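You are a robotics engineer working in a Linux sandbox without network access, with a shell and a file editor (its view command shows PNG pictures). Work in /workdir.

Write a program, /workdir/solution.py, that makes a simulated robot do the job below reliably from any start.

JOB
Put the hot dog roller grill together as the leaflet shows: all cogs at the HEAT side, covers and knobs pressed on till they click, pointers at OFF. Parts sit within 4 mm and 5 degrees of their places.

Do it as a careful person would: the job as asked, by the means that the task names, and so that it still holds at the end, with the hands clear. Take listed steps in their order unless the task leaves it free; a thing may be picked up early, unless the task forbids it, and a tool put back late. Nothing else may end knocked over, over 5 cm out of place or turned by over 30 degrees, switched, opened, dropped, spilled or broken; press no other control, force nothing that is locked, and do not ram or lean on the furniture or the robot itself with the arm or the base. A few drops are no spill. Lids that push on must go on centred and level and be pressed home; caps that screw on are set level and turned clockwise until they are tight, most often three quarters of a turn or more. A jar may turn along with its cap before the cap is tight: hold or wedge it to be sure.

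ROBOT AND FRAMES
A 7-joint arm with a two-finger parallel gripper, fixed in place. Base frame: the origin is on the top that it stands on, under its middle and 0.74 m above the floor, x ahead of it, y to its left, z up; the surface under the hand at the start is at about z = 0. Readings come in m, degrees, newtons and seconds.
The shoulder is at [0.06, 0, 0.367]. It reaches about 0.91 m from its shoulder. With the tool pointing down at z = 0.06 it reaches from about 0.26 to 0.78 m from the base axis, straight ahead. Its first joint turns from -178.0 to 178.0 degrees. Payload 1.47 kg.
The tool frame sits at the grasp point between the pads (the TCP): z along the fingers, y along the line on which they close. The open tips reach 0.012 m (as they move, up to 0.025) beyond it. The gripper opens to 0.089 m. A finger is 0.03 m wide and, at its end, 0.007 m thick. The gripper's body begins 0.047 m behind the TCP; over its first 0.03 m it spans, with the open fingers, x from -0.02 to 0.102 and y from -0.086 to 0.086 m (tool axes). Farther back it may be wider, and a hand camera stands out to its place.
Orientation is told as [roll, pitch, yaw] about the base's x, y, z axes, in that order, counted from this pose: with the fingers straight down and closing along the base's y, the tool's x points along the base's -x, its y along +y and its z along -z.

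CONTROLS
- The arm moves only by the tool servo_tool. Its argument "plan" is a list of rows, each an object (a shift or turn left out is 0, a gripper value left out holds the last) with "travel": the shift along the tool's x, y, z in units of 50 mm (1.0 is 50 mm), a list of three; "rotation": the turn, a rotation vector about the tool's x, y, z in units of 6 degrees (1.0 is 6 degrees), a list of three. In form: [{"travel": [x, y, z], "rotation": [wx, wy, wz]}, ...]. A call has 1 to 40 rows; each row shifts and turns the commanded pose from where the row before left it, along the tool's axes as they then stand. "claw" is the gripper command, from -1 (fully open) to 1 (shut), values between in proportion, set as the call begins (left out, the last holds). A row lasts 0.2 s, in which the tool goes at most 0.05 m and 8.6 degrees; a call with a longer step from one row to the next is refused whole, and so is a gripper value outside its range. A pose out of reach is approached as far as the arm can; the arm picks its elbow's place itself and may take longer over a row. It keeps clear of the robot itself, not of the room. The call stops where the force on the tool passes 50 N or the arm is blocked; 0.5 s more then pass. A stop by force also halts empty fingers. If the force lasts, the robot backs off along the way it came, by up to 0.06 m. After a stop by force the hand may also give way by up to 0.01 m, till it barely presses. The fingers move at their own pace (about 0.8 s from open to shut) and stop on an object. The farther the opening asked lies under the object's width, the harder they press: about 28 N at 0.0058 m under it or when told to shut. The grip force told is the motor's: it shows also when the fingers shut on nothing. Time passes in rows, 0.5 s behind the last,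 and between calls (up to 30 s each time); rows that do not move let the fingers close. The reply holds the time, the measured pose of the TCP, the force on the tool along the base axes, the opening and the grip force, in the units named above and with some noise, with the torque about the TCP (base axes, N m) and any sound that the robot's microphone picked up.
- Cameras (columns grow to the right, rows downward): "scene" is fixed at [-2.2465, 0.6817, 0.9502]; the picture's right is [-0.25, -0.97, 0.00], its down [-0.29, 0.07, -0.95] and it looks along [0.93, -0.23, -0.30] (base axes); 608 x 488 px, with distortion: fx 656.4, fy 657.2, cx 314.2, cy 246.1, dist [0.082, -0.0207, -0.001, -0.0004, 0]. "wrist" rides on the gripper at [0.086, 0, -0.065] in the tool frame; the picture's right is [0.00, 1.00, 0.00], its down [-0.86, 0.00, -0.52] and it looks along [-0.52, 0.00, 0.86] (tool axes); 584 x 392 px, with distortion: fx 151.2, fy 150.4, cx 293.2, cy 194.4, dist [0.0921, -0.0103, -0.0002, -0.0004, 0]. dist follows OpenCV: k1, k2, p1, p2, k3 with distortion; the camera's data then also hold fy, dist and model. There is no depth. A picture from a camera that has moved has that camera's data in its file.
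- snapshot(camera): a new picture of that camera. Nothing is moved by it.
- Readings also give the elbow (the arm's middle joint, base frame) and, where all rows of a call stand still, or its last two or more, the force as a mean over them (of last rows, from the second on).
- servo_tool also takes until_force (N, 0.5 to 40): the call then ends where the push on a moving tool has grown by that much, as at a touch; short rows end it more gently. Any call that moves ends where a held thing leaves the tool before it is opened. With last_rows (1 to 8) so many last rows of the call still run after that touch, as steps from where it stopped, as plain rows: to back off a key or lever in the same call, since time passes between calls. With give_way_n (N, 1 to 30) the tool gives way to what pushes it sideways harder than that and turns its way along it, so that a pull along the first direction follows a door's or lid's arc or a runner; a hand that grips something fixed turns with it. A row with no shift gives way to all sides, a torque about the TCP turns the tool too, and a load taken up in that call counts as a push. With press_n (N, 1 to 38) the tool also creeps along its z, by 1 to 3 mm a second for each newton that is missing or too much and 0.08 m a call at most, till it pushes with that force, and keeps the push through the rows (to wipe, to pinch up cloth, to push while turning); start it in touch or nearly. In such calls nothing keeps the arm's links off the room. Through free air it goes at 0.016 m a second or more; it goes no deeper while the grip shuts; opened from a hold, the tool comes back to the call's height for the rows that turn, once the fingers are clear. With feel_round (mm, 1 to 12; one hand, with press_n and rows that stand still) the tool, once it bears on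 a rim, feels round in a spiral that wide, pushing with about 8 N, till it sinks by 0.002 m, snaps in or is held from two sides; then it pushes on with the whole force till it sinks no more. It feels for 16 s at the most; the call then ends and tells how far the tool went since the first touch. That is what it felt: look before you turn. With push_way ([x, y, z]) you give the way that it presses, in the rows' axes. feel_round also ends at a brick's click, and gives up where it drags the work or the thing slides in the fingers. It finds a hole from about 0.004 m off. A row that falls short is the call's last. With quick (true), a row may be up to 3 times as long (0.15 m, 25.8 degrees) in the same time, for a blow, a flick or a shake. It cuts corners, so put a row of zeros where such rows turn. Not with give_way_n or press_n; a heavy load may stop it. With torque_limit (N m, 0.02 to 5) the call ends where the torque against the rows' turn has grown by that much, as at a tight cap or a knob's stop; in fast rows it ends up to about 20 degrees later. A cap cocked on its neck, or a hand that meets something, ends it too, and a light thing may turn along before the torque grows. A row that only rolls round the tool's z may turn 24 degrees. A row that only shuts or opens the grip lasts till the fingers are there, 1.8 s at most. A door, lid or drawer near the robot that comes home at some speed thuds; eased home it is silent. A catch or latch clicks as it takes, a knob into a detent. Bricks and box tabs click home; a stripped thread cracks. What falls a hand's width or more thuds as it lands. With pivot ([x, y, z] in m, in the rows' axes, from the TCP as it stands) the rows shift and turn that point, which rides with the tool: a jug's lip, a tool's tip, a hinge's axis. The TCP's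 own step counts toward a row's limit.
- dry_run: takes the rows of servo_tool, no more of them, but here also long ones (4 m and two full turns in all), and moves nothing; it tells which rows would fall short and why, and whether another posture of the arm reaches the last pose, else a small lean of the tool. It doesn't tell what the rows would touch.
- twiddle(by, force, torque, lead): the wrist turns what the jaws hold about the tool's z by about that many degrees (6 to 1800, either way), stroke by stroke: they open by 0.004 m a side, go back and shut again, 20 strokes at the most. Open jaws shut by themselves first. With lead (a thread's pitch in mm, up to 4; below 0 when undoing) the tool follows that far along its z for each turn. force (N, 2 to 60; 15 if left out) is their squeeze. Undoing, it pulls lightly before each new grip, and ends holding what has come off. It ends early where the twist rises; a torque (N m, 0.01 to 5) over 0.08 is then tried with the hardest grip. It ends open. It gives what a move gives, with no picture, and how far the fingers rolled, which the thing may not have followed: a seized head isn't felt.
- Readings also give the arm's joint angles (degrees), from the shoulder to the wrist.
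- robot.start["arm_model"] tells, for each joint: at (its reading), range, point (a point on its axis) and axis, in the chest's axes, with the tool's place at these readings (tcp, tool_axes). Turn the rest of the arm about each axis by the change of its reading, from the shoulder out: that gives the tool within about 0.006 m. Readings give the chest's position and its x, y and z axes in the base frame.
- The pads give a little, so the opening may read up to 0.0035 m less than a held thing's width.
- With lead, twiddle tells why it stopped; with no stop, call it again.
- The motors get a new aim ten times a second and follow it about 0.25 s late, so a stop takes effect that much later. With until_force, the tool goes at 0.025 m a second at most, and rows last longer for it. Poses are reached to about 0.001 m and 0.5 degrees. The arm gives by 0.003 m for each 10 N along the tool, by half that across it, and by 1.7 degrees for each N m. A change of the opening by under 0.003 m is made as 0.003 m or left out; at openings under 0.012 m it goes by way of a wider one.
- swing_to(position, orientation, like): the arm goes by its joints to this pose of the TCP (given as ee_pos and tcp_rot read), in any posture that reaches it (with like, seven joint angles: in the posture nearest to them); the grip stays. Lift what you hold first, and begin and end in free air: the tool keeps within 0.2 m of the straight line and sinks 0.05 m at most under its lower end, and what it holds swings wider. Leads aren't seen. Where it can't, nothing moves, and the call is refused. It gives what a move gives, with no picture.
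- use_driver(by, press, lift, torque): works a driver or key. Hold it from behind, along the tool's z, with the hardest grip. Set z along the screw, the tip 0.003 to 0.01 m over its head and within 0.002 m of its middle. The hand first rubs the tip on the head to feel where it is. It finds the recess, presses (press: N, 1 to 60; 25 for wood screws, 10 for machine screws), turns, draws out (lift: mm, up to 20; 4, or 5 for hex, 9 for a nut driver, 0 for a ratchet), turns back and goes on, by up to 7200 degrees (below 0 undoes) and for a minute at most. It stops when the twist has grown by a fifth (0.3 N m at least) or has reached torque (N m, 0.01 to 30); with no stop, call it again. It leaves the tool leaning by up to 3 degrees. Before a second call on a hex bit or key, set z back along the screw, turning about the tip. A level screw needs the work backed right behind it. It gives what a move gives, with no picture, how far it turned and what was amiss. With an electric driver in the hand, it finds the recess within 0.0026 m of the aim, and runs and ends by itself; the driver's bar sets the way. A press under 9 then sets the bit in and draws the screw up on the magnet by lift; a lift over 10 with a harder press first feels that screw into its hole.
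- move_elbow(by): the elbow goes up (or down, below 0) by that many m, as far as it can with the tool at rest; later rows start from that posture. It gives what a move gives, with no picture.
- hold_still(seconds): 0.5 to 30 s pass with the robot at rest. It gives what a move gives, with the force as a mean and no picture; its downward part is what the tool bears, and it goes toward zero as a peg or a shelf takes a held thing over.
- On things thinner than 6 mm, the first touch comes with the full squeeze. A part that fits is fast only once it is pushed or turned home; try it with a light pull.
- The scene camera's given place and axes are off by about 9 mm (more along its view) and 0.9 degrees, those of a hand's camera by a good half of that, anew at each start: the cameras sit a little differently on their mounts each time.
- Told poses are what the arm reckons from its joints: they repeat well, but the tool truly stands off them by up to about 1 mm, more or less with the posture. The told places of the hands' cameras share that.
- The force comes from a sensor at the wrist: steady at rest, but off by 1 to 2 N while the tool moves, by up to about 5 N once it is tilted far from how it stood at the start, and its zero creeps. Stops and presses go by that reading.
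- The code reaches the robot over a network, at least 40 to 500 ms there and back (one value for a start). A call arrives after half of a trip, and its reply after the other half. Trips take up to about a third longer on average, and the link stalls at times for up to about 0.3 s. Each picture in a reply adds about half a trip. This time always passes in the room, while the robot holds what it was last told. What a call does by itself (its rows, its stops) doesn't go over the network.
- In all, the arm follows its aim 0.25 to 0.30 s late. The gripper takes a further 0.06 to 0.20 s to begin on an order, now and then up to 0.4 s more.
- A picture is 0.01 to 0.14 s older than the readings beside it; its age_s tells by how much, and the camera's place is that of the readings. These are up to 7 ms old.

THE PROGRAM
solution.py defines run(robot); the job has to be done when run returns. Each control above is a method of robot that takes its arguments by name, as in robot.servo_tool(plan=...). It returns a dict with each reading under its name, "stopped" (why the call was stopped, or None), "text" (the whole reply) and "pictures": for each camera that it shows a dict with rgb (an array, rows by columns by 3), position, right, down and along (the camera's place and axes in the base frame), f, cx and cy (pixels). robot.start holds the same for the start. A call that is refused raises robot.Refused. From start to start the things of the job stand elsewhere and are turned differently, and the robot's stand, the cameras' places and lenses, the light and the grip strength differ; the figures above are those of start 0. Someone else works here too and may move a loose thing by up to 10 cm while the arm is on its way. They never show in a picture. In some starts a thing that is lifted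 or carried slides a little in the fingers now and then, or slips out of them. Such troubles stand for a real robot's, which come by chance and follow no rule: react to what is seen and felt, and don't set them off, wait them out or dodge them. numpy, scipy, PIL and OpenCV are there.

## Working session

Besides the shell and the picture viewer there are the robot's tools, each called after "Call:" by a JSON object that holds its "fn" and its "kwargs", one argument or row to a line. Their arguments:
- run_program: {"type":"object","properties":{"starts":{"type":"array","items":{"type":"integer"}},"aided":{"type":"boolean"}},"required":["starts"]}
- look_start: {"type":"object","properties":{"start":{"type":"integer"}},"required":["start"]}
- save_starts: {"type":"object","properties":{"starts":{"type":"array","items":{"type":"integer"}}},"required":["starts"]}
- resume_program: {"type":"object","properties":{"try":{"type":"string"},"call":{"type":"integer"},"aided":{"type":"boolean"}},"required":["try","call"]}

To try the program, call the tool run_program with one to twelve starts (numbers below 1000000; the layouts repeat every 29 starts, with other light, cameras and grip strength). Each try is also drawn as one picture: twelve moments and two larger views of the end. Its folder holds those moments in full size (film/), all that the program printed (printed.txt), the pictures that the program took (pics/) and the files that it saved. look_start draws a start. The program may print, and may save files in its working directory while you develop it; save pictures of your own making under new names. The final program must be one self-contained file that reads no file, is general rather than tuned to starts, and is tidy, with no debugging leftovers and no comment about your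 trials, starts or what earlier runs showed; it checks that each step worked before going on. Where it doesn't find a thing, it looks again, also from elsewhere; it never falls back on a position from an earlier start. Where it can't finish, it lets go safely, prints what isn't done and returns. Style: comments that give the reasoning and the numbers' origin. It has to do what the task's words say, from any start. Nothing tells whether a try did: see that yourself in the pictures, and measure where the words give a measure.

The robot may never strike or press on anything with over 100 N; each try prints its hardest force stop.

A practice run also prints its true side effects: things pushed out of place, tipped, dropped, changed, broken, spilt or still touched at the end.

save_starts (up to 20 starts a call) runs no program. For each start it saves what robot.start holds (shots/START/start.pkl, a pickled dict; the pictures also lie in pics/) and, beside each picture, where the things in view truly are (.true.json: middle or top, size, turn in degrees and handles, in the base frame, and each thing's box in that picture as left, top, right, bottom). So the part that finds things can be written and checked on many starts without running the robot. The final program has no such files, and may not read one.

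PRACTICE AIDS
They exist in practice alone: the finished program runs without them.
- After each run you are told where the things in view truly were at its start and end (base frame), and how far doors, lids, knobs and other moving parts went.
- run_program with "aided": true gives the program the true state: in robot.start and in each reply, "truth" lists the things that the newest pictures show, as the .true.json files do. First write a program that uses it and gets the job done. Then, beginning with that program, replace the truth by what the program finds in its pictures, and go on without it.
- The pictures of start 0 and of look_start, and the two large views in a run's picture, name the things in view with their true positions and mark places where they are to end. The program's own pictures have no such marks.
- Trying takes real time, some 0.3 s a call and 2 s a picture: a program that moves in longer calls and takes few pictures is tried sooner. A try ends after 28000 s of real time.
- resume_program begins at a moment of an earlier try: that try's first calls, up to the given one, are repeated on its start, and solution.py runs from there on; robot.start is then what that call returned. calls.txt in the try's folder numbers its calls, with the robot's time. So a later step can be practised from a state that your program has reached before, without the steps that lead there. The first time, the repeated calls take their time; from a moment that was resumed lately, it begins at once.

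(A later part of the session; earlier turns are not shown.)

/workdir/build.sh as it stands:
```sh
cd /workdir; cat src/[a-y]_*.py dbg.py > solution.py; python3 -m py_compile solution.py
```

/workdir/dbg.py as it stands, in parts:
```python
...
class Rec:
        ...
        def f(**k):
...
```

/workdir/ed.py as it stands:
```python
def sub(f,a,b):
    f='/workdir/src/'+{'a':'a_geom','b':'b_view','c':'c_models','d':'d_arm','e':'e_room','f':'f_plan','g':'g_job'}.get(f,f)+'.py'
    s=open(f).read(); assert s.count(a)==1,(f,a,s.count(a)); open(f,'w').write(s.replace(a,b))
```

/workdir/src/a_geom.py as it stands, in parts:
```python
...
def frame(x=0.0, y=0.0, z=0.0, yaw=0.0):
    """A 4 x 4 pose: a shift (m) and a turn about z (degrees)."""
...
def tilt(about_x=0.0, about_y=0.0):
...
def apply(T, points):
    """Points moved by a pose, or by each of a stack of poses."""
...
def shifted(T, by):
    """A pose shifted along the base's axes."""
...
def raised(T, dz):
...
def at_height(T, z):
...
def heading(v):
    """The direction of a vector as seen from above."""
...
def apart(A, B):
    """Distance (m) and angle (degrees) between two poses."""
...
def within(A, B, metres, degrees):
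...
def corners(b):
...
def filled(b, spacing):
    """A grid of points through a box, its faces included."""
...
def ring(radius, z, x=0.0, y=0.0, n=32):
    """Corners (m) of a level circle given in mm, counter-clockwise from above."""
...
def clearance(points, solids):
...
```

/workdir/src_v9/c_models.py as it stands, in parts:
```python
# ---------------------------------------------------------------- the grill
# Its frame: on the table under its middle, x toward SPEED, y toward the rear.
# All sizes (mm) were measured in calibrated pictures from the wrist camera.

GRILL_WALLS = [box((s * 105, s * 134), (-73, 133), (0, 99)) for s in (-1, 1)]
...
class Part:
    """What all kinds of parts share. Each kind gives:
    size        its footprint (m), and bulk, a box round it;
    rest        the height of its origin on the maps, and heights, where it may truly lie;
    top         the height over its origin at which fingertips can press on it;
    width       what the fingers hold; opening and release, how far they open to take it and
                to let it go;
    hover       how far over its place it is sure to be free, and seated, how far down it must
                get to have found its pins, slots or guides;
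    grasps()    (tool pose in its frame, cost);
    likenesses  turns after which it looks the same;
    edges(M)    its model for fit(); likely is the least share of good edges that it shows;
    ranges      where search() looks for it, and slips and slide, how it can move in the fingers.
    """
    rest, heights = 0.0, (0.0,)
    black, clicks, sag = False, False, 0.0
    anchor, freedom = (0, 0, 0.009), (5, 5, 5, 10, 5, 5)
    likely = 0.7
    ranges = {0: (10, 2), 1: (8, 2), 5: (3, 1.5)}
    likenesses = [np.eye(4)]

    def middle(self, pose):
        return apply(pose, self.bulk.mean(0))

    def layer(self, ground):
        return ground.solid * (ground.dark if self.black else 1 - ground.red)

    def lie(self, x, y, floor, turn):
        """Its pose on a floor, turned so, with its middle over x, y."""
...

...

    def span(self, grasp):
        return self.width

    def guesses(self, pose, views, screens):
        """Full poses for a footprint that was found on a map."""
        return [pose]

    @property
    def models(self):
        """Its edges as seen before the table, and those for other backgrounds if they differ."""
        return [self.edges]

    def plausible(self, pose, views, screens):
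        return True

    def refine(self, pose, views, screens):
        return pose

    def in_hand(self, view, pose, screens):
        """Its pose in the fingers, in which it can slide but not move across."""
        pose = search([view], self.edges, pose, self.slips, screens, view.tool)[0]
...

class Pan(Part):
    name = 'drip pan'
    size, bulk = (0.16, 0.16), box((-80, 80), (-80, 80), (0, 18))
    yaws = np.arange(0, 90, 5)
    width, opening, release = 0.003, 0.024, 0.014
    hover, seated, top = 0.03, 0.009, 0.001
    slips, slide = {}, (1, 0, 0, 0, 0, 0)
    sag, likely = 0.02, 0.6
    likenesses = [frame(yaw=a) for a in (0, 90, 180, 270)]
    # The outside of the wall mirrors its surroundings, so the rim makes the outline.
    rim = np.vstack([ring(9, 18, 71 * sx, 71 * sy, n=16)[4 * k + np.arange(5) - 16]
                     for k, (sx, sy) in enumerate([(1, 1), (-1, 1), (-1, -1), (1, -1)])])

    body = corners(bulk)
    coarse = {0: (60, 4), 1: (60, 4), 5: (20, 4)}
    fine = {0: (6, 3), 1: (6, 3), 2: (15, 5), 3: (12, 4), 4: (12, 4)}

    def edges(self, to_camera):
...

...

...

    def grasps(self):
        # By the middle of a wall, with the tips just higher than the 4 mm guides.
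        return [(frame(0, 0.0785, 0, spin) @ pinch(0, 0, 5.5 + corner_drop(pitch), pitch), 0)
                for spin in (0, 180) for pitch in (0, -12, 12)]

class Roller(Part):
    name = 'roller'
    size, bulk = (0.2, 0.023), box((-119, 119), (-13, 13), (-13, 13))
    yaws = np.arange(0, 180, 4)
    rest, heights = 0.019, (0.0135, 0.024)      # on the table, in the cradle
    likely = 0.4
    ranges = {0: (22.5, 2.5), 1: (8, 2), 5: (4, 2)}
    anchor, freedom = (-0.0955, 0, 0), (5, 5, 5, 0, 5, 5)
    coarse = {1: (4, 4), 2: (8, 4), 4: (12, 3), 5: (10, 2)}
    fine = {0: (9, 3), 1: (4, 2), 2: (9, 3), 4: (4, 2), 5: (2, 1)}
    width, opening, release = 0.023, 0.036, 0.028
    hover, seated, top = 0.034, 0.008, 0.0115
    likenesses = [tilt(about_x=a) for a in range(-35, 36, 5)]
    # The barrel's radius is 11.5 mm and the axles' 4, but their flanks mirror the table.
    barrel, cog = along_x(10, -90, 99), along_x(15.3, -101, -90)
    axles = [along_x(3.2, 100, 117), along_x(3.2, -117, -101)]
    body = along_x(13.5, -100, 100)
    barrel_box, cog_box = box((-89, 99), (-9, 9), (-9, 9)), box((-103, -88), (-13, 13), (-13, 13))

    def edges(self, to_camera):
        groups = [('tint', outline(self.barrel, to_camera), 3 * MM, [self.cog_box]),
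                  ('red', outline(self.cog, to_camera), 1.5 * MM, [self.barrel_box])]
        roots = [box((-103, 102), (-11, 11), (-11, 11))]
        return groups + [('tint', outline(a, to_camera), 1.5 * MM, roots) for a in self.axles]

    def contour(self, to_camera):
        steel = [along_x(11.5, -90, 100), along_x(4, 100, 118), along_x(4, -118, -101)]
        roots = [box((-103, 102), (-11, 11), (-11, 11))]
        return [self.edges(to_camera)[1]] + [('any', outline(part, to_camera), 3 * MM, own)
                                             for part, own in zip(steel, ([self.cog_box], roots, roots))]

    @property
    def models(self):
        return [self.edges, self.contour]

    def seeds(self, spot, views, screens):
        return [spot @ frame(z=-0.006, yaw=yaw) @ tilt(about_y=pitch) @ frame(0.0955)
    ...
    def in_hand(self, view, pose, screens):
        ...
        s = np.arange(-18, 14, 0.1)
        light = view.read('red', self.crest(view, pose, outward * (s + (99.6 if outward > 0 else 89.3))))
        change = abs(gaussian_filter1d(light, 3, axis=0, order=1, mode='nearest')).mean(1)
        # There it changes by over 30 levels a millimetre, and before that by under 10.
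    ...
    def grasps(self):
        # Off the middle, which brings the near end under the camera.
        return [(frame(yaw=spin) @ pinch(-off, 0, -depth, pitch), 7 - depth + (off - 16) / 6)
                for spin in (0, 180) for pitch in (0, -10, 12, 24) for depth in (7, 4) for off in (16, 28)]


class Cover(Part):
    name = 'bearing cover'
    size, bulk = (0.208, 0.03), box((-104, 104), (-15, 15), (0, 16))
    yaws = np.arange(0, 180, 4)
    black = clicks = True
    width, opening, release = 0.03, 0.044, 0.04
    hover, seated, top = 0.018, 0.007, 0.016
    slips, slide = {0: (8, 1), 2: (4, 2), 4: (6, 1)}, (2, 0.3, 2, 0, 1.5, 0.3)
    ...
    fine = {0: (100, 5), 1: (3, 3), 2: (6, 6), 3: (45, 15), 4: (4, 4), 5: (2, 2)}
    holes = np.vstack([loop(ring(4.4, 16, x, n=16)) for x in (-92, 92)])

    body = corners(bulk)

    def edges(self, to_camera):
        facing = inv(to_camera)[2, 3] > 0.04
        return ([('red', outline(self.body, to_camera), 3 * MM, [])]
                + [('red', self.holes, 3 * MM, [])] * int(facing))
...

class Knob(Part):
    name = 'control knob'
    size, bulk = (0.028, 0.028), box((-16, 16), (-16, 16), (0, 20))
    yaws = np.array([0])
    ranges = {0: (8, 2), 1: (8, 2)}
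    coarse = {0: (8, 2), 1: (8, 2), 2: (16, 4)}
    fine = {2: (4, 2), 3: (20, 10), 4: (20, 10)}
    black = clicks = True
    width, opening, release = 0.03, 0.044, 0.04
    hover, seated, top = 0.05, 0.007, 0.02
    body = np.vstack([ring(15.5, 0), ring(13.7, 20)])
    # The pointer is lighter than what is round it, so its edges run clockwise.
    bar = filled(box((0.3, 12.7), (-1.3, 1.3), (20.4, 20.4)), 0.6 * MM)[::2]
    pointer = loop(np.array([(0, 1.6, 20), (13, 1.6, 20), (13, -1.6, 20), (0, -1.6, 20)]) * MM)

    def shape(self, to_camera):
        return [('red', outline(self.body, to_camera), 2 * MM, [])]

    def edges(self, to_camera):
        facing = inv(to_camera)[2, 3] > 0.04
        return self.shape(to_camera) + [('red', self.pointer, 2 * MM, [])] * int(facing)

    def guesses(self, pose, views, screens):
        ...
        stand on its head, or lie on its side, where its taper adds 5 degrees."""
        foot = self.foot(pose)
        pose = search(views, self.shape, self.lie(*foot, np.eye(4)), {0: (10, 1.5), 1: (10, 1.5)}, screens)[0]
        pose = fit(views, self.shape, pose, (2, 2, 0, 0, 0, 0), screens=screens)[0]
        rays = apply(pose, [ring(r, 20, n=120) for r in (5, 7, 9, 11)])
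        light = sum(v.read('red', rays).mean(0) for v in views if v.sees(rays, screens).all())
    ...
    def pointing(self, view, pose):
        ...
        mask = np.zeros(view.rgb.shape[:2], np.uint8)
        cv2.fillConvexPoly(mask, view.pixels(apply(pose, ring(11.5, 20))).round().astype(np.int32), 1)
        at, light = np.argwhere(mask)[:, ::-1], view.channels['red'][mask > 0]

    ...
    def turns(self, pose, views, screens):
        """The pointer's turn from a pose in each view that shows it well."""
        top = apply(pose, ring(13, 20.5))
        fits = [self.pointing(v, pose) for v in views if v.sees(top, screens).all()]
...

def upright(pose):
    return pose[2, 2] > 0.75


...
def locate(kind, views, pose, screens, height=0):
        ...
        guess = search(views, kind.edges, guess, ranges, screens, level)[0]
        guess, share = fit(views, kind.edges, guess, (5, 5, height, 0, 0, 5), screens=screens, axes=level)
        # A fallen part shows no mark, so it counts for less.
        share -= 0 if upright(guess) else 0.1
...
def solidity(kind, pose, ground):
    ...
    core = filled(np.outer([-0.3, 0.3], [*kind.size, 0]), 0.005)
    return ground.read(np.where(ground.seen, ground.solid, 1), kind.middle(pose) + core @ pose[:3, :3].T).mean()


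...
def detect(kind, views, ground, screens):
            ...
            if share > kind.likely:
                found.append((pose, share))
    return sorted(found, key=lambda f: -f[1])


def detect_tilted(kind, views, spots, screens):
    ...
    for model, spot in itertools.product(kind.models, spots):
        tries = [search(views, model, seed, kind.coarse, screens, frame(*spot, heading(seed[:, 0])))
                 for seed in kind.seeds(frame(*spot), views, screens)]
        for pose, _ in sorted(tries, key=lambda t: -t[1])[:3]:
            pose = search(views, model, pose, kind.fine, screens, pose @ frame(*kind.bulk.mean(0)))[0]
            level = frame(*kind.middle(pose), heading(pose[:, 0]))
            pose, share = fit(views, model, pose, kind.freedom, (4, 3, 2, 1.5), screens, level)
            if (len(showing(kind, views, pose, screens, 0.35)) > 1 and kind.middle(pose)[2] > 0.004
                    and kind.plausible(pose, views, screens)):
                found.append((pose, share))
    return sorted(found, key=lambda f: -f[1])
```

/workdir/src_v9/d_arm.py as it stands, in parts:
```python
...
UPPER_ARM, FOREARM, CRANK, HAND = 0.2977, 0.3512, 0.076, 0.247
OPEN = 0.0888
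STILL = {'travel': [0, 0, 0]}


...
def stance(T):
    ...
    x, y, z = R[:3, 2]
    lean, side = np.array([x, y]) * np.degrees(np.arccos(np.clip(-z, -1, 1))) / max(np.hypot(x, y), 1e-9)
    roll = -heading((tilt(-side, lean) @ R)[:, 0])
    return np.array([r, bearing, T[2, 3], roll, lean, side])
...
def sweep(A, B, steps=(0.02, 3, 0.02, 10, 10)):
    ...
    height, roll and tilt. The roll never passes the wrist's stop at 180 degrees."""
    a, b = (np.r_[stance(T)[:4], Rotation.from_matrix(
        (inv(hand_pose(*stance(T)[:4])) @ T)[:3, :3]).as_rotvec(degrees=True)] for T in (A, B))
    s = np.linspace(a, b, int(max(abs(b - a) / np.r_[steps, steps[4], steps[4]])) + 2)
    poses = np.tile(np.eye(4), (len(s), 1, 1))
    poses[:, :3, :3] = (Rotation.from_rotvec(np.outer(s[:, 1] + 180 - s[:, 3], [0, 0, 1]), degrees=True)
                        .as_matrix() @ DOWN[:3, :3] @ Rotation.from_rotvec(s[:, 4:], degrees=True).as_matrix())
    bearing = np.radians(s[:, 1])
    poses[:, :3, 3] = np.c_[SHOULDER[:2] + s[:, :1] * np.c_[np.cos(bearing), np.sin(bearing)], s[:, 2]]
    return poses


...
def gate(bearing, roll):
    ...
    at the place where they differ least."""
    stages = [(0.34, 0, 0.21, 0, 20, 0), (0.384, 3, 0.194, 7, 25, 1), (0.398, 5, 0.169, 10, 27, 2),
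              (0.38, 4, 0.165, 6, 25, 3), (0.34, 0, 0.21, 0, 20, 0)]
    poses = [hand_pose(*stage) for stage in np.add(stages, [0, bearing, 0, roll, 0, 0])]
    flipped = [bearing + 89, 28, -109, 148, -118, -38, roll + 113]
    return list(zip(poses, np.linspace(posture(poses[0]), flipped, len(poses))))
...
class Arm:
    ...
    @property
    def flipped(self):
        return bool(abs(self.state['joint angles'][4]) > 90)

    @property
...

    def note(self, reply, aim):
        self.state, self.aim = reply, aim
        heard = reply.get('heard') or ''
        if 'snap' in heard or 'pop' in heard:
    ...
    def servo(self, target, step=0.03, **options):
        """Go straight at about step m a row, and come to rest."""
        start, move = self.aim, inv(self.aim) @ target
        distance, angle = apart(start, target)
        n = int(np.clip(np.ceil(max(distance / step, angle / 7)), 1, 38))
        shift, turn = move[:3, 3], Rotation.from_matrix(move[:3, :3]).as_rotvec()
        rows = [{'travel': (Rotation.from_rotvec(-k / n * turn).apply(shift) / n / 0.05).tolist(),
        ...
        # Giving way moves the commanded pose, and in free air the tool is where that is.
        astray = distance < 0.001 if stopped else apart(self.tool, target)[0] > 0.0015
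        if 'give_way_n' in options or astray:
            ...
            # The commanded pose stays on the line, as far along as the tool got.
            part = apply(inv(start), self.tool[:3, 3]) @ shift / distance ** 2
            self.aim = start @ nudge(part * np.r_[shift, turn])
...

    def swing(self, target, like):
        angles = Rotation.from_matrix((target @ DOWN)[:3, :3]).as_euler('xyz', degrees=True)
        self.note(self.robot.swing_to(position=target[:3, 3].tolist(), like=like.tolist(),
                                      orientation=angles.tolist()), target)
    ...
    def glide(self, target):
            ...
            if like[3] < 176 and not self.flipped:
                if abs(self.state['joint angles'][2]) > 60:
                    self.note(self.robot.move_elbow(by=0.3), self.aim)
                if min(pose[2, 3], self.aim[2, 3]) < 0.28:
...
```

```bash
cd /workdir && cat > p4.py <<'EOF'
from ed import sub
sub('c','''# Its frame: on the table under its middle, x toward SPEED, y toward the rear.
# All sizes (mm) were measured in calibrated pictures from the wrist camera.
''','''# Its frame: on the table under its middle, x toward SPEED, y toward the rear.
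''')
s=open('src/c_models.py').read()
a=s.index('    """What all kinds of parts share.'); b=s.index('    def middle(self, pose):')
s=s[:a]+'''    """What all kinds of parts share. Each kind gives:
    size, yaws      its footprint, and the turns of that to try on a map;
    bulk, body      a box round it, and the corners on which it can come to rest;
    rest, heights   the height of its origin on the maps, and those at which it may truly lie;
    black, clicks   whether it is of black plastic, and whether it is pressed on;
    top             the height over its origin at which fingertips can press on it;
    width           what the fingers hold; opening and release, how far they open to take it and
                    to let it go, which its neighbours limit; sag, how far it droops when held;
    hover           how far over its place it is sure to be free; seated, how near to its place
                    it gets only if it has found its pins, slots or guides;
    grasps()        (tool pose in its frame, cost);
    likenesses      turns after which it looks the same;
    edges()         its model for fit(); likely is the least share that it shows on the table;
    ranges          where search() looks for it round a find on a map;
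    slips, slide    search()'s ranges and fit()'s spread for it in the fingers.
    For a part that has fallen onto other things:
    seeds()         poses to try, with its blackest point, the anchor, at some spot;
    coarse, fine    search()'s ranges from these, and freedom, fit()'s spread.
    """
    rest, heights = 0.0, (0.0,)
    black, clicks, sag = False, False, 0.0
    likenesses = [np.eye(4)]
    likely = 0.7
    ranges = {0: (10, 2), 1: (8, 2), 5: (3, 1.5)}
    anchor, freedom = (0, 0, 0.009), (5, 5, 5, 10, 5, 5)

'''+s[b:]
open('src/c_models.py','w').write(s)
sub('c','''    def layer(self, ground):
        return ground.solid * (ground.dark if''','''    def layer(self, ground):
        """How much each cell of a map looks like it."""
        return ground.solid * (ground.dark if''')
sub('c','''    def span(self, grasp):
        return self.width

''','''    def span(self, grasp):
        """What the fingers hold with a grasp."""
        return self.width

''')
sub('c','''    def plausible(self, pose, views, screens):
        return True

    def refine(self, pose, views, screens):
        return pose
''','''    def plausible(self, pose, views, screens):
        """Whether it shows the marks that its outline doesn't tell."""
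        return True

    def refine(self, pose, views, screens):
        """Its pose as those marks tell it."""
        return pose
''')
sub('c','''class Pan(Part):
    name = 'drip pan'
    size, bulk = (0.16, 0.16), box((-80, 80), (-80, 80), (0, 18))
    yaws = np.arange(0, 90, 5)
    width, opening, release = 0.003, 0.024, 0.014
    hover, seated, top = 0.03, 0.009, 0.001
    slips, slide = {}, (1, 0, 0, 0, 0, 0)
    sag, likely = 0.02, 0.6
    likenesses = [frame(yaw=a) for a in (0, 90, 180, 270)]
    # The outside of the wall mirrors its surroundings, so the rim makes the outline.
    rim = np.vstack([ring(9, 18, 71 * sx, 71 * sy, n=16)[4 * k + np.arange(5) - 16]
                     for k, (sx, sy) in enumerate([(1, 1), (-1, 1), (-1, -1), (1, -1)])])

    body = corners(bulk)
    coarse = {0: (60, 4), 1: (60, 4), 5: (20, 4)}
    fine = {0: (6, 3), 1: (6, 3), 2: (15, 5), 3: (12, 4), 4: (12, 4)}
''','''class Pan(Part):
    """A square steel tray, too wide for the fingers, which take it by a wall."""
    name = 'drip pan'
    size, yaws = (0.16, 0.16), np.arange(0, 90, 5)
    bulk = box((-80, 80), (-80, 80), (0, 18))
    body = corners(bulk)
    width, opening, release, sag = 0.003, 0.024, 0.014, 0.02
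    hover, seated, top = 0.03, 0.009, 0.001
    likenesses = [frame(yaw=a) for a in (0, 90, 180, 270)]
    likely = 0.6
    slips, slide = {}, (1, 0, 0, 0, 0, 0)
    coarse = {0: (60, 4), 1: (60, 4), 5: (20, 4)}
    fine = {0: (6, 3), 1: (6, 3), 2: (15, 5), 3: (12, 4), 4: (12, 4)}
    # The outside of the wall mirrors its surroundings, so the rim makes the outline.
    rim = np.vstack([ring(9, 18, 71 * sx, 71 * sy, n=16)[4 * k + np.arange(5) - 16]
                     for k, (sx, sy) in enumerate([(1, 1), (-1, 1), (-1, -1), (1, -1)])])
''')
s=open('src/c_models.py').read()
a=s.index('class Roller(Part):'); b=s.index('    @property\n    def models(self):\n        return [self.edges, self.contour]')
s=s[:a]+'''class Roller(Part):
    """A shiny barrel on two axles, with a black cog at one end."""
    name = 'roller'
    size, yaws = (0.2, 0.023), np.arange(0, 180, 4)
    bulk, body = box((-119, 119), (-13, 13), (-13, 13)), along_x(13.5, -100, 100)
    rest, heights = 0.019, (0.0135, 0.024)      # on the table, in the cradle
    width, opening, release = 0.023, 0.036, 0.028
    hover, seated, top = 0.034, 0.008, 0.0115
    likenesses = [tilt(about_x=a) for a in range(-35, 36, 5)]
    likely = 0.4        # in the cradle its neighbours hide its flanks
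    ranges = {0: (22.5, 2.5), 1: (8, 2), 5: (4, 2)}
    anchor, freedom = (-0.0955, 0, 0), (5, 5, 5, 0, 5, 5)
    coarse = {1: (4, 4), 2: (8, 4), 4: (12, 3), 5: (10, 2)}
    fine = {0: (9, 3), 1: (4, 2), 2: (9, 3), 4: (4, 2), 5: (2, 1)}
    # The barrel's radius is 11.5 mm and the axles' 4, but their flanks mirror the table.
    barrel, cog = along_x(10, -90, 99), along_x(15.3, -101, -90)
    axles = [along_x(3.2, 100, 117), along_x(3.2, -117, -101)]
    # What hides the cog, the barrel and the axles.
    before_cog = [box((-89, 99), (-9, 9), (-9, 9))]
    before_barrel = [box((-103, -88), (-13, 13), (-13, 13))]
    before_axles = [box((-103, 102), (-11, 11), (-11, 11))]

    def edges(self, to_camera):
        return [('tint', outline(self.barrel, to_camera), 3 * MM, self.before_barrel),
                ('red', outline(self.cog, to_camera), 1.5 * MM, self.before_cog),
                *[('tint', outline(a, to_camera), 1.5 * MM, self.before_axles) for a in self.axles]]

    def contour(self, to_camera):
        """Its true outline, for backgrounds other than the table."""
        steel = [(along_x(11.5, -90, 100), self.before_barrel),
                 (along_x(4, 100, 118), self.before_axles),
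                 (along_x(4, -118, -101), self.before_axles)]
        return [self.edges(to_camera)[1],
                *[('any', outline(part, to_camera), 3 * MM, before) for part, before in steel]]

'''+s[b:]
open('src/c_models.py','w').write(s)
sub('c','''        light = view.read('red', self.crest(view, pose, outward * (s + (99.6 if outward > 0 else 89.3))))
''','''        mark = 99.6 if outward > 0 else 89.3
        light = view.read('red', self.crest(view, pose, outward * (mark + s)))
''')
sub('c','''        # Off the middle, which brings the near end under the camera.
        return [(frame(yaw=spin) @ pinch(-off, 0, -depth, pitch), 7 - depth + (off - 16) / 6)
                for spin in (0, 180) for pitch in (0, -10, 12, 24) for depth in (7, 4) for off in (16, 28)]
''','''        # Off the middle, which brings the near end under the camera; the tips pass the axis.
        return [(frame(yaw=spin) @ pinch(-off, 0, -depth, pitch), 7 - depth + (off - 16) / 6)
                for spin in (0, 180) for pitch in (0, -10, 12, 24)
                for depth in (7, 4) for off in (16, 28)]
''')
sub('c','''class Cover(Part):
    name = 'bearing cover'
    size, bulk = (0.208, 0.03), box((-104, 104), (-15, 15), (0, 16))
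    yaws = np.arange(0, 180, 4)
''','''class Cover(Part):
    """A bar with a hole near each end for the pins on a wall of the grill."""
    name = 'bearing cover'
    size, yaws = (0.208, 0.03), np.arange(0, 180, 4)
    bulk = box((-104, 104), (-15, 15), (0, 16))
    body = corners(bulk)
''')
sub('c','''for x in (-92, 92)])

    body = corners(bulk)

    def edges(self, to_camera):
        facing = inv(to_camera)[2, 3] > 0.04
        return ([('red', outline(self.body''','''for x in (-92, 92)])

    def edges(self, to_camera):
        facing = inv(to_camera)[2, 3] > 0.04        # the camera sees its top
        return ([('red', outline(self.body''')
sub('c','''class Knob(Part):
    name = 'control knob'
    size, bulk = (0.028, 0.028), box((-16, 16), (-16, 16), (0, 20))
    yaws = np.array([0])
    ranges = {0: (8, 2), 1: (8, 2)}
    coarse = {0: (8, 2), 1: (8, 2), 2: (16, 4)}
    fine = {2: (4, 2), 3: (20, 10), 4: (20, 10)}
    black = clicks = True
    width, opening, release = 0.03, 0.044, 0.04
    hover, seated, top = 0.05, 0.007, 0.02
    body = np.vstack([ring(15.5, 0), ring(13.7, 20)])
    # The pointer is lighter than what is round it, so its edges run clockwise.
    bar = filled(box((0.3, 12.7), (-1.3, 1.3), (20.4, 20.4)), 0.6 * MM)[::2]
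    pointer = loop(np.array([(0, 1.6, 20), (13, 1.6, 20), (13, -1.6, 20), (0, -1.6, 20)]) * MM)

    def shape(self, to_camera):
        return [('red', outline(self.body, to_camera), 2 * MM, [])]

    def edges(self, to_camera):
        facing = inv(to_camera)[2, 3] > 0.04
''','''class Knob(Part):
    """A blunt cone with a white bar on its top for a pointer."""
    name = 'control knob'
    size, yaws = (0.028, 0.028), np.array([0])
    bulk, body = box((-16, 16), (-16, 16), (0, 20)), np.vstack([ring(15.5, 0), ring(13.7, 20)])
    black = clicks = True
    width, opening, release = 0.03, 0.044, 0.04
    hover, seated, top = 0.05, 0.007, 0.02
    ranges = {0: (8, 2), 1: (8, 2)}
    coarse = {0: (8, 2), 1: (8, 2), 2: (16, 4)}
    fine = {2: (4, 2), 3: (20, 10), 4: (20, 10)}
    bar = filled(box((0.3, 12.7), (-1.3, 1.3), (20.4, 20.4)), 0.6 * MM)[::2]
    # The pointer is lighter than what is round it, so its edges run clockwise.
    pointer = loop(np.array([(0, 1.6, 20), (13, 1.6, 20), (13, -1.6, 20), (0, -1.6, 20)]) * MM)

    def shape(self, to_camera):
        return [('red', outline(self.body, to_camera), 2 * MM, [])]

    def edges(self, to_camera):
        facing = inv(to_camera)[2, 3] > 0.04        # the camera sees its top
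''')
sub('c','''        foot = self.foot(pose)
        pose = search(views, self.shape, self.lie(*foot, np.eye(4)), {0: (10, 1.5), 1: (10, 1.5)}, screens)[0]
''','''        foot = self.foot(pose)
        pose = self.lie(*foot, np.eye(4))
        pose = search(views, self.shape, pose, {0: (10, 1.5), 1: (10, 1.5)}, screens)[0]
''')
sub('c','''        cv2.fillConvexPoly(mask, view.pixels(apply(pose, ring(11.5, 20))).round().astype(np.int32), 1)
''','''        top = view.pixels(apply(pose, ring(11.5, 20)))
        cv2.fillConvexPoly(mask, top.round().astype(np.int32), 1)
''')
sub('c','''        """The pointer's turn from a pose in each view that shows it well."""
''','''        """The pointer's turn from a pose in each view that shows it well. A true pointer
        explains about 0.9 of the contrast, a glint or a hole less."""
''')
sub('c','''    def grasps(self):
        return [(frame(yaw=spin) @ pinch(0, 0, max(z''','''    def grasps(self):
        # From any side. Pitched toward the camera and held high, it gets closest to the robot.
        return [(frame(yaw=spin) @ pinch(0, 0, max(z''')
sub('c','''def upright(pose):
''','''def upright(pose):
    """Within 41 degrees, so nearer to standing than to lying."""
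''')
sub('c','''        guess, share = fit(views, kind.edges, guess, (5, 5, height, 0, 0, 5), screens=screens, axes=level)
''','''        guess, share = fit(views, kind.edges, guess, (5, 5, height, 0, 0, 5), NARROW, screens, level)
''')
sub('c','''    return ground.read(np.where(ground.seen, ground.solid, 1), kind.middle(pose) + core @ pose[:3, :3].T).mean()
''','''    solid = np.where(ground.seen, ground.solid, 1)
    return ground.read(solid, kind.middle(pose) + core @ pose[:3, :3].T).mean()
''')
sub('c','''        tries = [search(views, model, seed, kind.coarse, screens, frame(*spot, heading(seed[:, 0])))
                 for seed in kind.seeds(frame(*spot), views, screens)]
        for pose, _ in sorted(tries, key=lambda t: -t[1])[:3]:
            pose = search(views, model, pose, kind.fine, screens, pose @ frame(*kind.bulk.mean(0)))[0]
            level = frame(*kind.middle(pose), heading(pose[:, 0]))
            pose, share = fit(views, model, pose, kind.freedom, (4, 3, 2, 1.5), screens, level)
            if (len(showing(kind, views, pose, screens, 0.35)) > 1 and kind.middle(pose)[2] > 0.004
                    and kind.plausible(pose, views, screens)):
                found.append((pose, share))
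    return sorted(found, key=lambda f: -f[1])
''','''        tries = [search(views, model, seed, kind.coarse, screens, frame(*spot, heading(seed[:, 0])))
                 for seed in kind.seeds(frame(*spot), views, screens)]
        for pose, _ in sorted(tries, key=second, reverse=True)[:3]:
            centred = pose @ frame(*kind.bulk.mean(0))
            pose = search(views, model, pose, kind.fine, screens, centred)[0]
            level = frame(*kind.middle(pose), heading(pose[:, 0]))
            pose, share = fit(views, model, pose, kind.freedom, WIDE, screens, level)
            # Only two views tell its height.
            if (len(showing(kind, views, pose, screens, 0.35)) > 1 and kind.middle(pose)[2] > 0.004
                    and kind.plausible(pose, views, screens)):
                found.append((pose, share))
    return sorted(found, key=second, reverse=True)
''')
sub('c','''                found.append((pose, share))
    return sorted(found, key=lambda f: -f[1])
''','''                found.append((pose, share))
    return sorted(found, key=second, reverse=True)
''')
# ---- d
sub('d','''OPEN = 0.0888
STILL = {'travel': [0, 0, 0]}
''','''OPEN = 0.0888       # the fingers' gap at claw -1
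STILL = {'travel': [0, 0, 0]}
''')
sub('d','''    lean, side = np.array([x, y]) * np.degrees(np.arccos(np.clip(-z, -1, 1))) / max(np.hypot(x, y), 1e-9)
''','''    slant = np.degrees(np.arccos(np.clip(-z, -1, 1)))
    lean, side = np.array([x, y]) * slant / max(np.hypot(x, y), 1e-9)
''')
sub('d','''    a, b = (np.r_[stance(T)[:4], Rotation.from_matrix(
        (inv(hand_pose(*stance(T)[:4])) @ T)[:3, :3]).as_rotvec(degrees=True)] for T in (A, B))
    s = np.linspace(a, b, int(max(abs(b - a) / np.r_[steps, steps[4], steps[4]])) + 2)
    poses = np.tile(np.eye(4), (len(s), 1, 1))
    poses[:, :3, :3] = (Rotation.from_rotvec(np.outer(s[:, 1] + 180 - s[:, 3], [0, 0, 1]), degrees=True)
                        .as_matrix() @ DOWN[:3, :3] @ Rotation.from_rotvec(s[:, 4:], degrees=True).as_matrix())
    bearing = np.radians(s[:, 1])
    poses[:, :3, 3] = np.c_[SHOULDER[:2] + s[:, :1] * np.c_[np.cos(bearing), np.sin(bearing)], s[:, 2]]
    return poses
''','''    def coordinates(T):
        place = stance(T)[:4]
        slant = Rotation.from_matrix((inv(hand_pose(*place)) @ T)[:3, :3])
        return np.r_[place, slant.as_rotvec(degrees=True)]

    a, b = coordinates(A), coordinates(B)
    between = np.linspace(a, b, int(max(abs(b - a) / np.r_[steps, steps[4], steps[4]])) + 2)
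    r, bearing, z, roll = between[:, :4].T
    yaw, slant = (Rotation.from_rotvec(turn, degrees=True).as_matrix()
                  for turn in (np.outer(bearing + 180 - roll, [0, 0, 1]), between[:, 4:]))
    poses = np.tile(np.eye(4), (len(between), 1, 1))
    poses[:, :3, :3] = yaw @ DOWN[:3, :3] @ slant
    poses[:, :3, 3] = np.c_[SHOULDER[0] + r * np.cos(np.radians(bearing)),
                            SHOULDER[1] + r * np.sin(np.radians(bearing)), z]
    return poses
''')
sub('d','''    poses = [hand_pose(*stage) for stage in np.add(stages, [0, bearing, 0, roll, 0, 0])]
''','''    poses = [hand_pose(*stage) for stage in np.add(stages, [0, bearing, 0, roll, 0, 0])]
''')
sub('d','''    stages = [(0.34, 0, 0.21, 0, 20, 0), (0.384, 3, 0.194, 7, 25, 1), (0.398, 5, 0.169, 10, 27, 2),
              (0.38, 4, 0.165, 6, 25, 3), (0.34, 0, 0.21, 0, 20, 0)]
''','''    stages = [(0.34, 0, 0.21, 0, 20, 0), (0.384, 3, 0.194, 7, 25, 1), (0.398, 5, 0.169, 10, 27, 2),
              (0.38, 4, 0.165, 6, 25, 3), (0.34, 0, 0.21, 0, 20, 0)]
''')
sub('d','''    def flipped(self):
        return''','''    def flipped(self):
        """Whether the wrist is in the posture beyond a gate."""
        return''')
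sub('d','''    def note(self, reply, aim):
''','''    def note(self, reply, aim):
        """Take in a reply: the readings, what was heard, and whether the part is still held."""
''')
sub('d','''        """Go straight at about step m a row, and come to rest."""
        start, move = self.aim, inv(self.aim) @ target
        distance, angle = apart(start, target)
        n = int(np.clip(np.ceil(max(distance / step, angle / 7)), 1, 38))
''','''        """Go straight at about step m a row, and come to rest. A row may turn 8.6 degrees, a call
        have 40 rows, and the arm lags by nearly 2 of them."""
        start, move = self.aim, inv(self.aim) @ target
        length, angle = apart(start, target)
        n = int(np.clip(np.ceil(max(length / step, angle / 7)), 1, 38))
''')
sub('d','''        astray = distance < 0.001 if''','''        astray = length < 0.001 if''')
sub('d','''@ shift / distance ** 2''','''@ shift / length ** 2''')
sub('d','''    def swing(self, target, like):
''','''    def swing(self, target, like):
        """Go by the joints, to the posture that is nearest to some angles."""
''')
sub('d','''                if abs(self.state['joint angles'][2]) > 60:
''','''                if abs(self.state['joint angles'][2]) > 60:     # the elbow hangs far to one side
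''')
EOF
python3 p4.py && sh build.sh
```

```text
(no output)
```

```bash
cd /workdir && cat > p5.py <<'EOF'
from ed import sub
sub('d','''and the arm lags by nearly 2 of them."""''','''and the arm follows 1.5 rows late."""''')
sub('c','''        # From any side. Pitched toward the camera and held high, it gets closest to the robot.
''','''        # From any side and at many pitches, since the shafts may be very near to the robot.
        # Where the pitch lowers the camera, a hold higher up gives it more room.
''')
# ---- e
sub('e','''def leaflet_edges(to_camera):''','''def leaflet_edges(to_camera):''')
sub('e','''LEAFLET_BOX = box((-210, 210), (0, 150), (0, 303))
''','''LEAFLET_BOX = box((-210, 210), (0, 150), (0, 303))
MAP = (0.25, 0), 0.9        # the middle and half the side of a map of all that the arm can reach
''')
sub('e','''    """The table as (pose, box): the rectangle round the large plain patches."""
''','''    """The table as (pose, box): the rectangle round the plain patches that are larger than
    any one thing in the room behind it, which may have its colour."""
''')
sub('e','''    """The table as (pose, box): the rectangle round the plain patches that are larger than
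    any one thing in the room behind it, which may have its colour."""
''','''    """The table as (pose, box): the rectangle round the large plain patches. Small ones may
    be things of its colour elsewhere in the room."""
''')
sub('e','''    known = np.min([distance(ground.points * [1, 1, 0] + [0, 0, z], T, b) for T, b, z in
                    [(grill, GRILL_BODY, 0.02), (BASE, STAND[0], 0.08)]], 0) < 0.01
    screens, tries = [(grill, b) for b in GRILL_SOLIDS[:3]], []
    for x, y, yaw in ground.match(~ground.bare & ~known, *LEAFLET_FOOT, np.arange(0, 180, 3), 8):
        foot = min((frame(x, y, 0, yaw + a) for a in (0, 180)), key=lambda T: apply(inv(T), grill[:3, 3])[1])
        tries.append(search(views, leaflet_edges, foot, {0: (24, 4), 1: (16, 4), 5: (4, 1)}, screens))
    foot, _ = max(tries, key=second, default=(grill, 0))
    foot, share = fit(views, leaflet_edges, foot, (5, 5, 2, 0, 0, 2), (4, 3, 2, 1.5), screens)
''','''    known = clearance(ground.points, [(grill, GRILL_BODY), (frame(z=-0.07), STAND[0])]) < 0.01
    screens, tries = [(grill, b) for b in GRILL_SOLIDS[:3]], []
    ranges = {0: (24, 4), 1: (16, 4), 5: (4, 1)}
    for x, y, yaw in ground.match(~ground.bare & ~known, *LEAFLET_FOOT, np.arange(0, 180, 3), 8):
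        foot = min((frame(x, y, 0, yaw + a) for a in (0, 180)),
                   key=lambda T: apply(inv(T), grill[:3, 3])[1])
        tries.append(search(views, leaflet_edges, foot, ranges, screens))
    foot, _ = max(tries, key=second, default=(grill, 0))
    foot, share = fit(views, leaflet_edges, foot, (5, 5, 2, 0, 0, 2), WIDE, screens)
''')
sub('e','''    """The middle of the largest patch of red within the arm's reach."""
''','''    """The middle of the reddest 20 cm square in easy reach, at the grill's mean height."""
''')
sub('e','''    return max((fit([view], grill_edges, T, (10, 10, 10, 0, 0, 3), (4, 3, 2, 1.5)) for T in poses), key=second)
''','''    return max((fit([view], grill_edges, T, (10, 10, 10, 0, 0, 3), WIDE) for T in poses), key=second)
''')
sub('e','''    poses = sorted((search([view], grill_edges, seed @ frame(yaw=yaw), ranges) for yaw in yaws), key=second)
    return max((settle_grill(view, pose) for pose, _ in poses[-4:]), key=second)
''','''    tries = [search([view], grill_edges, seed @ frame(yaw=yaw), ranges) for yaw in yaws]
    return max((settle_grill(view, pose) for pose, _ in sorted(tries, key=second)[-4:]), key=second)
''')
sub('e','''(5, 5, 0, 0, 0, 2), (4, 3, 2, 1.5), calibrate=True)''','''(5, 5, 0, 0, 0, 2), WIDE, calibrate=True)''')
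sub('e','''Ground(views, self.hue, (0.25, 0), 0.9)
''','''Ground(views, self.hue, *MAP)
''')
sub('e','''        self.uneven = np.zeros_like(self.ground.bare)
''','''        self.uneven = np.zeros_like(self.ground.bare)       # where the cradle is
''')
sub('e','''        return [pose for other, pose in self.loose if other is kind]
''','''        """The poses of the loose parts of a kind."""
        return [pose for other, pose in self.loose if other is kind]
''')
sub('e','''            self.uneven |= distance(self.ground.points, at_height(pose, 0.014), kind.bulk) < 0.025
''','''            self.uneven |= distance(self.ground.points, at_height(pose, 0.014), kind.bulk) < 0.025
''')
sub('e','''    def obstacles(self):
        return (self.screens() + [(self.grill, b) for b in GRILL_SOLIDS[3:]] + self.fitted()
                + [(pose, kind.bulk) for kind, pose in self.loose])
''','''    def obstacles(self, but=None):
        """All known things as (pose, box), but for the loose part at a pose."""
        return (self.screens() + [(self.grill, b) for b in GRILL_SOLIDS[3:]] + self.fitted()
                + [(pose, kind.bulk) for kind, pose in self.loose if pose is not but])
''')
sub('e','''            outline_ = cv2.convexHull(((points[:, :2] - ground.origin) / ground.cell)[:, ::-1].round().astype(np.int32))
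            heights = np.maximum(heights, cv2.fillConvexPoly(0 * heights, outline_, points[:, 2].max()))
''','''            cells = ((points[:, :2] - ground.origin) / ground.cell).round().astype(np.int32)
            hull = cv2.convexHull(cells[:, ::-1].copy())
            heights = np.maximum(heights, cv2.fillConvexPoly(0 * heights, hull, points[:, 2].max()))
''')
sub('e','''        return np.mean(np.min([distance(marks, *o) for o in self.obstacles()], 0) < margin) > 0.15

    def doubt(self, pose):
''','''        return np.mean(clearance(marks, self.obstacles()) < margin) > 0.15

    def doubt(self, pose):
        """What to take off a find's share for each time that no part was there after all."""
''')
sub('e','''            spots = black_spots(views, self.hue, around, screens, self.obstacles(), [(BASE, b) for b in STAND])
''','''            backdrops = [(BASE, b) for b in STAND]
            spots = black_spots(views, self.hue, around, screens, self.obstacles(), backdrops)
''')
sub('e','''        return [(pose, share) for pose, share in found
                if share - self.doubt(pose) / 3 > max(kind.likely, 0.55) and not self.is_taken(kind, pose)][:1]
''','''        least = max(kind.likely, 0.55)
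        return [(pose, share) for pose, share in found
                if share - self.doubt(pose) / 3 > least and not self.is_taken(kind, pose)][:1]
''')
sub('e','''        low, high = (Ground(views, self.hue, (0.25, 0), 0.9, z, screens=screens) for z in (0.014, 0.022))
''','''        # The higher map is for rollers in the cradle.
        low, high = (Ground(views, self.hue, *MAP, z, screens=screens) for z in (0.014, 0.022))
''')
sub('e','''            for layer in (ground.solid, ground.dark):
                layer *= distance(ground.points, *self.table) < -0.015
''','''            inside = distance(ground.points, *self.table) < -0.015
            ground.solid *= inside
            ground.dark *= inside
''')
sub('e','''            found = [(T, share) for T, share in found if np.hypot(*(T[:3, 3] - middle)[:2]) < reach]
''','''            found = [(T, share) for T, share in found if np.hypot(*(T[:3, 3] - middle)[:2]) < reach]
''')
sub('e','''            # A freer fit flatters a stray. What these views missed stays on the list unless bare
            # table shows in its place.
''','''            # A freer fit flatters a stray. What these views missed stays on the list, behind all
            # good finds, unless bare table shows in its place.
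''')
sub('e','''            found += [(T, 0.48) for other, T in known if other is kind and solidity(kind, T, ground) > 0.3]
''','''            found += [(T, 0.48) for other, T in known
                      if other is kind and solidity(kind, T, ground) > 0.3]
''')
# ---- f
sub('f','''def aloft(T):
''','''def aloft(T):
    """A pose at carrying height or above."""
''')
sub('f','''    boxes = [box((-22, 22), (-56, 56), (-77, -45)), box((-38, 38), (-56, 56), (-200, -75)),  # body
             box((-60, 85), (-20, 20), (-124, -82)),                    # the camera's bracket
             box((-14, 14), (-55 - 0.76 * half, 55 + 0.76 * half), (-75, -33))]     # knuckles
    for s in (-1, 1):
''','''    knuckle = 55 + 0.76 * half
    boxes = [box((-22, 22), (-56, 56), (-77, -45)), box((-38, 38), (-56, 56), (-200, -75)),  # body
             box((-60, 85), (-20, 20), (-124, -82)),        # the camera's bracket
             box((-14, 14), (-knuckle, knuckle), (-75, -33))]
    for s in (-1, 1):       # the fingers
''')
sub('f','''    wrist flipped; infinite beyond them."""
''','''    wrist flipped; infinite beyond them. The limits follow from the joints' ranges."""
''')
sub('f','''    if -150 < roll < 40 and bearing < 50 and r < 0.5 and z < 0.22 and np.hypot(lean, side) < 21 and out > 0.06:
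''','''    if (-150 < roll < 40 and bearing < 50 and r < 0.5 and z < 0.22 and np.hypot(lean, side) < 21
            and out > 0.06):
''')
sub('f','''    gaps = [distance(points, T, b).min() for T, b in room.obstacles() if T is not but]
    gaps.append(distance(np.vstack([forearm(T) for T in poses]),
                         room.leaflet, LEAFLET_BOX).min() - 0.055)
''','''    gaps = [distance(points, T, b).min() for T, b in room.obstacles(but)]
    # Only the leaflet is high enough for the forearm, which is up to 55 mm in radius.
    links = np.vstack([forearm(T) for T in poses])
    gaps.append(distance(links, room.leaflet, LEAFLET_BOX).min() - 0.055)
''')
sub('f','''    return 4 * np.sum(np.maximum(1 - np.array(gaps) / margin, 0) ** 2) + min(4 * overhang ** 2, 25 + overhang)
''','''    closeness = np.maximum(1 - np.array(gaps) / margin, 0)
    return 4 * np.sum(closeness ** 2) + min(4 * overhang ** 2, 25 + overhang)
''')
sub('f','''    tips = apply(T, corners(box((-15, 15), (-7 - gap / 2 / MM, 7 + gap / 2 / MM), (25, 25))))
    # The arm's own guard keeps the hand 70 mm from the shoulder's upright.
    inmost = np.linalg.norm(hand[:, :2] - SHOULDER[:2], axis=1).min()
    if cost == np.inf or inmost < 0.07 or min(tips[:, 2].min(), hand[:, 2].min() - 0.002) < 0.0015:
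''','''    outer = gap / 2 / MM + 7
    tips = apply(T, corners(box((-15, 15), (-outer, outer), (25, 25))))
    lowest = min(tips[:, 2].min(), hand[:, 2].min() - 0.002)
    # The arm's own guard keeps the hand 70 mm from the shoulder's upright.
    inmost = np.linalg.norm(hand[:, :2] - SHOULDER[:2], axis=1).min()
    if cost == np.inf or inmost < 0.07 or lowest < 0.0015:
''')
sub('f','''    cost += sum(6 for F in room.failures if within(F, T, 0.015, 8))
''','''    cost += sum(6 for failure in room.failures if within(failure, T, 0.015, 8))
''')
sub('f','''    """For each grasp that can put a part at its goal: (cost, grasp, its pose on the grill)."""
''','''    """For each grasp that can put a part at its goal: (cost, grasp, its pose on the grill).
    The highest loose one is no obstacle: it may lie on that very place, and will go first."""
''')
sub('f','''    bare = room.ground.read(room.ground.bare.view(np.uint8), patch) > 0
    bare |= distance(patch, but, kind.bulk) < 0.015
    patch = np.vstack([patch, patch + [0, 0, 0.075]])       # nor under the stand's plate
    return bare.all() and all(distance(patch, *o).min() > 0 for o in room.obstacles() if o[0] is not but)
''','''    bare = room.ground.is_bare(patch) | (distance(patch, but, kind.bulk) < 0.015)
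    above = patch + [0, 0, 0.075]       # at the height of the stand's plate
    return bare.all() and clearance(np.vstack([patch, above]), room.obstacles(but)).min() > 0
''')
sub('f','''    """Poses on bare table in easy reach for a part that is at a pose, the nearest first."""
''','''    """Poses on bare table in easy reach for a part that is at a pose, the nearest first.
    They keep a roller's half length from the table's edge."""
''')
sub('f','''    return (spot for spot in spots if distance(spot[:3, 3], *room.table) < -0.12 and is_free(room, kind, spot, pose))
''','''    return (spot for spot in spots
            if distance(spot[:3, 3], *room.table) < -0.12 and is_free(room, kind, spot, pose))
''')
sub('f','''    edge = [-0.015, -0.007] * np.clip(T[2, :2] / 0.1, -1, 1)
''','''    edge = [-0.015, -0.007] * np.clip(T[2, :2] / 0.1, -1, 1)        # their ends are 30 x 14 mm
''')
sub('f','''    grasps = picks(room, kind, pose, gain) if gain > 0 else []
    for bound in (6, gain) if gain > 6 else (6,):
        for spot in free_spots(room, kind, pose) if grasps else ():
            grasp = next((g for g in grasps if stand(room, spot @ g, kind.opening, pose) < bound), None)
            if grasp is not None and best_way(room, kind, spot, ways)[0] < ways[0][0] + bound:
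                return Move('park', grasp, spot)
''','''    grasps = picks(room, kind, pose, gain) if gain > 0 else []
    if not grasps:
        return None
    for bound in (6, gain) if gain > 6 else (6,):
        for spot in free_spots(room, kind, pose):
            fitting = (g for g in grasps if stand(room, spot @ g, kind.opening, pose) < bound)
            grasp = next(fitting, None)
            if grasp is not None and best_way(room, kind, spot, ways)[0] < ways[0][0] + bound:
                return Move('park', grasp, spot)
    return None
''')
sub('f','''    for spot in free_spots(room, KNOB, pose) if cost < np.inf else ():
        r, bearing = polar(spot)
''','''    if cost == np.inf:
        return None
    for spot in free_spots(room, KNOB, pose):
        r, bearing = polar(spot)
''')
sub('f','''        end = raised(end, -min(apply(end, KNOB.body)[:, 2].min(),
                               apply(end @ grasp, [[-0.015, 0, TIP], [0.015, 0, TIP]])[:, 2].min() - 0.002))
        if (last < 0 or r > 0.48) and stand(room, end @ grasp, KNOB.opening, pose) < 9:
            return Move('park', grasp, end)
''','''        tips = apply(end @ grasp, [[-0.015, 0, TIP], [0.015, 0, TIP]])
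        end = raised(end, -min(apply(end, KNOB.body)[:, 2].min(), tips[:, 2].min() - 0.002))
        # A hand that leans outward needs room behind it.
        if (last < 0 or r > 0.48) and stand(room, end @ grasp, KNOB.opening, pose) < 9:
            return Move('park', grasp, end)
    return None
''')
sub('f','''    grasp = min((upper @ like @ pinch(-14, 0, 3, pitch) for like in COVER.likenesses for pitch in (0, 15)),
                key=lambda g: stand(room, pose @ g, COVER.opening, pose))
    for spot in free_spots(room, COVER, pose) if stand(room, pose @ grasp, COVER.opening, pose) < np.inf else ():
        end = COVER.lie(*spot[:3, 3], frame(yaw=heading(spot[:, 0])) @ tilt(about_x=36) @ inv(upper) @ frame(z=0.008))
        if stand(room, raised(end, 0.01) @ grasp, COVER.span(grasp), pose) < 15:
            return Move('park', grasp, end)
''','''    grasps = [upper @ like @ pinch(-14, 0, 3, pitch) for like in COVER.likenesses for pitch in (0, 15)]
    cost, grasp = min(((stand(room, pose @ g, COVER.opening, pose), g) for g in grasps), key=first)
    if cost == np.inf:
        return None
    leaning = tilt(about_x=36) @ inv(upper) @ frame(z=0.008)
    for spot in free_spots(room, COVER, pose):
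        end = COVER.lie(*spot[:3, 3], frame(yaw=heading(spot[:, 0])) @ leaning)
        if stand(room, raised(end, 0.01) @ grasp, COVER.span(grasp), pose) < 15:
            return Move('park', grasp, end)
    return None
''')
sub('f','''        return (stand(room, spot @ END_GRASP, COVER.opening, pose) + abs(stance(spot @ END_GRASP)[3]) / 3
                + max(map(strain, up + down)) + crowding(room, up + down, hand_points(COVER.width), 0.03, pose))
''','''        roll = stance(spot @ END_GRASP)[3]
        return (stand(room, spot @ END_GRASP, COVER.opening, pose) + abs(roll) / 3
                + max(map(strain, up + down))
                + crowding(room, up + down, hand_points(COVER.width), 0.03, pose))
''')
sub('f','''    for bound in (17, 30):
''','''    for bound in (17, 30):      # a roomy spot if there is one
''')
sub('f','''    rise = kind.top - kind.bulk.mean(0)[2] if upright(pose) else 0.015
''','''    rise = kind.top - kind.bulk.mean(0)[2] if upright(pose) else kind.width / 2
''')
sub('f','''        for way in itertools.product((0, -90, 90, *(square + np.arange(-180, 180, 90))),
                                     (0, -15, 15, -30, 25, 35, -45, 45), (0, -15, 15, -30, 30)):
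''','''        rolls = (0, -90, 90, *(square + np.arange(-180, 180, 90)))
        leans, sides = (0, -15, 15, -30, 25, 35, -45, 45), (0, -15, 15, -30, 30)
        for way in itertools.product(rolls, leans, sides):
''')
sub('f','''        gaps = np.min([distance(swept, *o) for o in room.obstacles() if o[0] is not pose], 0)
''','''        gaps = clearance(swept, room.obstacles(pose))
''')
sub('f','''                       & (room.ground.read(room.ground.bare.view(np.uint8), swept) == 0))
''','''                       & ~room.ground.is_bare(swept))
''')
sub('f','''        cost, tool = min(((cost + stand(room, shifted(T, by), 0, pose), T) for cost, T in tools), key=first)
        if cost < bound + 3 and any(stand(room, shifted(level, by) @ grasp, kind.opening, pose) < bound
                                    for grasp in grasps[::1 + len(grasps) // 40]):
            if all(stand(room, shifted(tool, k * by), 0, pose) < np.inf for k in (0.25, 0.5, 0.75)):
                return Move('drag', inv(pose) @ tool, shifted(pose, by))


def next_move(room, kind, pose, ways):
''','''        ends = [(cost + stand(room, shifted(T, by), 0, pose), T) for cost, T in tools]
        cost, tool = min(ends, key=first)
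        if (cost < bound + 3
                and any(stand(room, shifted(level, by) @ g, kind.opening, pose) < bound for g in grasps)
                and all(stand(room, shifted(tool, k * by), 0, pose) < np.inf for k in (0.25, 0.5, 0.75))):
            return Move('drag', inv(pose) @ tool, shifted(pose, by))
    return None


def next_move(room, kind, pose, ways):
    """What to do next with a part that lies at a pose and can go in by some ways."""
''')
sub('f','''    options = []
    for length, turn in itertools.product((0.05''','''    grasps, options = grasps[::1 + len(grasps) // 40], []       # 40 of them tell enough
    for length, turn in itertools.product((0.05''')
sub('f','''    poses = [hand_pose(r + 0.033 * (variant % 3), bearing + 5 * variant % 12, height, roll + 20 * (variant % 4))
             for r in np.arange(0.2, 0.61, 0.1) for bearing in range(-120, 120, 12) for roll in (-120, -30, 60)]
    screens = room.screens() + room.fitted()
    merit = np.array([v.sees(points, screens) * ramp(np.linalg.norm(points - v.eye[:3, 3], axis=1), 2.4 * height, height)
                      for v in map(view.imagined, poses)])
''','''    poses = [hand_pose(r, bearing, height, roll) for r, bearing, roll in itertools.product(
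        np.arange(0.2, 0.61, 0.1) + 0.033 * (variant % 3), np.arange(-120, 120, 12) + 5 * variant % 12,
        np.array([-120, -30, 60]) + 20 * (variant % 4))]
    screens = room.screens() + room.fitted()
    merit = np.array([ramp(np.linalg.norm(points - v.eye[:3, 3], axis=1), 2.4 * height, height)
                      * v.sees(points, screens) for v in map(view.imagined, poses)])
''')
sub('f','''    best = min(np.minimum(bearing + np.arange(-60, 61, 15), 49), key=cost)
''','''    best = min(np.minimum(bearing + np.arange(-60, 61, 15), 49), key=cost)      # see strains
''')
sub('f','''    for corners_ in [[A, B]] + [[A, moved(B, *via), B] for via in vias]:
        legs = [sweep(*leg) for leg in itertools.pairwise(corners_)]
''','''    for path in [[A, B]] + [[A, moved(B, *via), B] for via in vias]:
        legs = [sweep(*leg) for leg in itertools.pairwise(path)]
''')
sub('f','''        yield 5 * np.sum(travel''','''        # A stretch counts twice when it is high, and about six times over the grill's walls.
        yield 5 * np.sum(travel''')
EOF
python3 p5.py && sh build.sh
```

```text
(no output)
```

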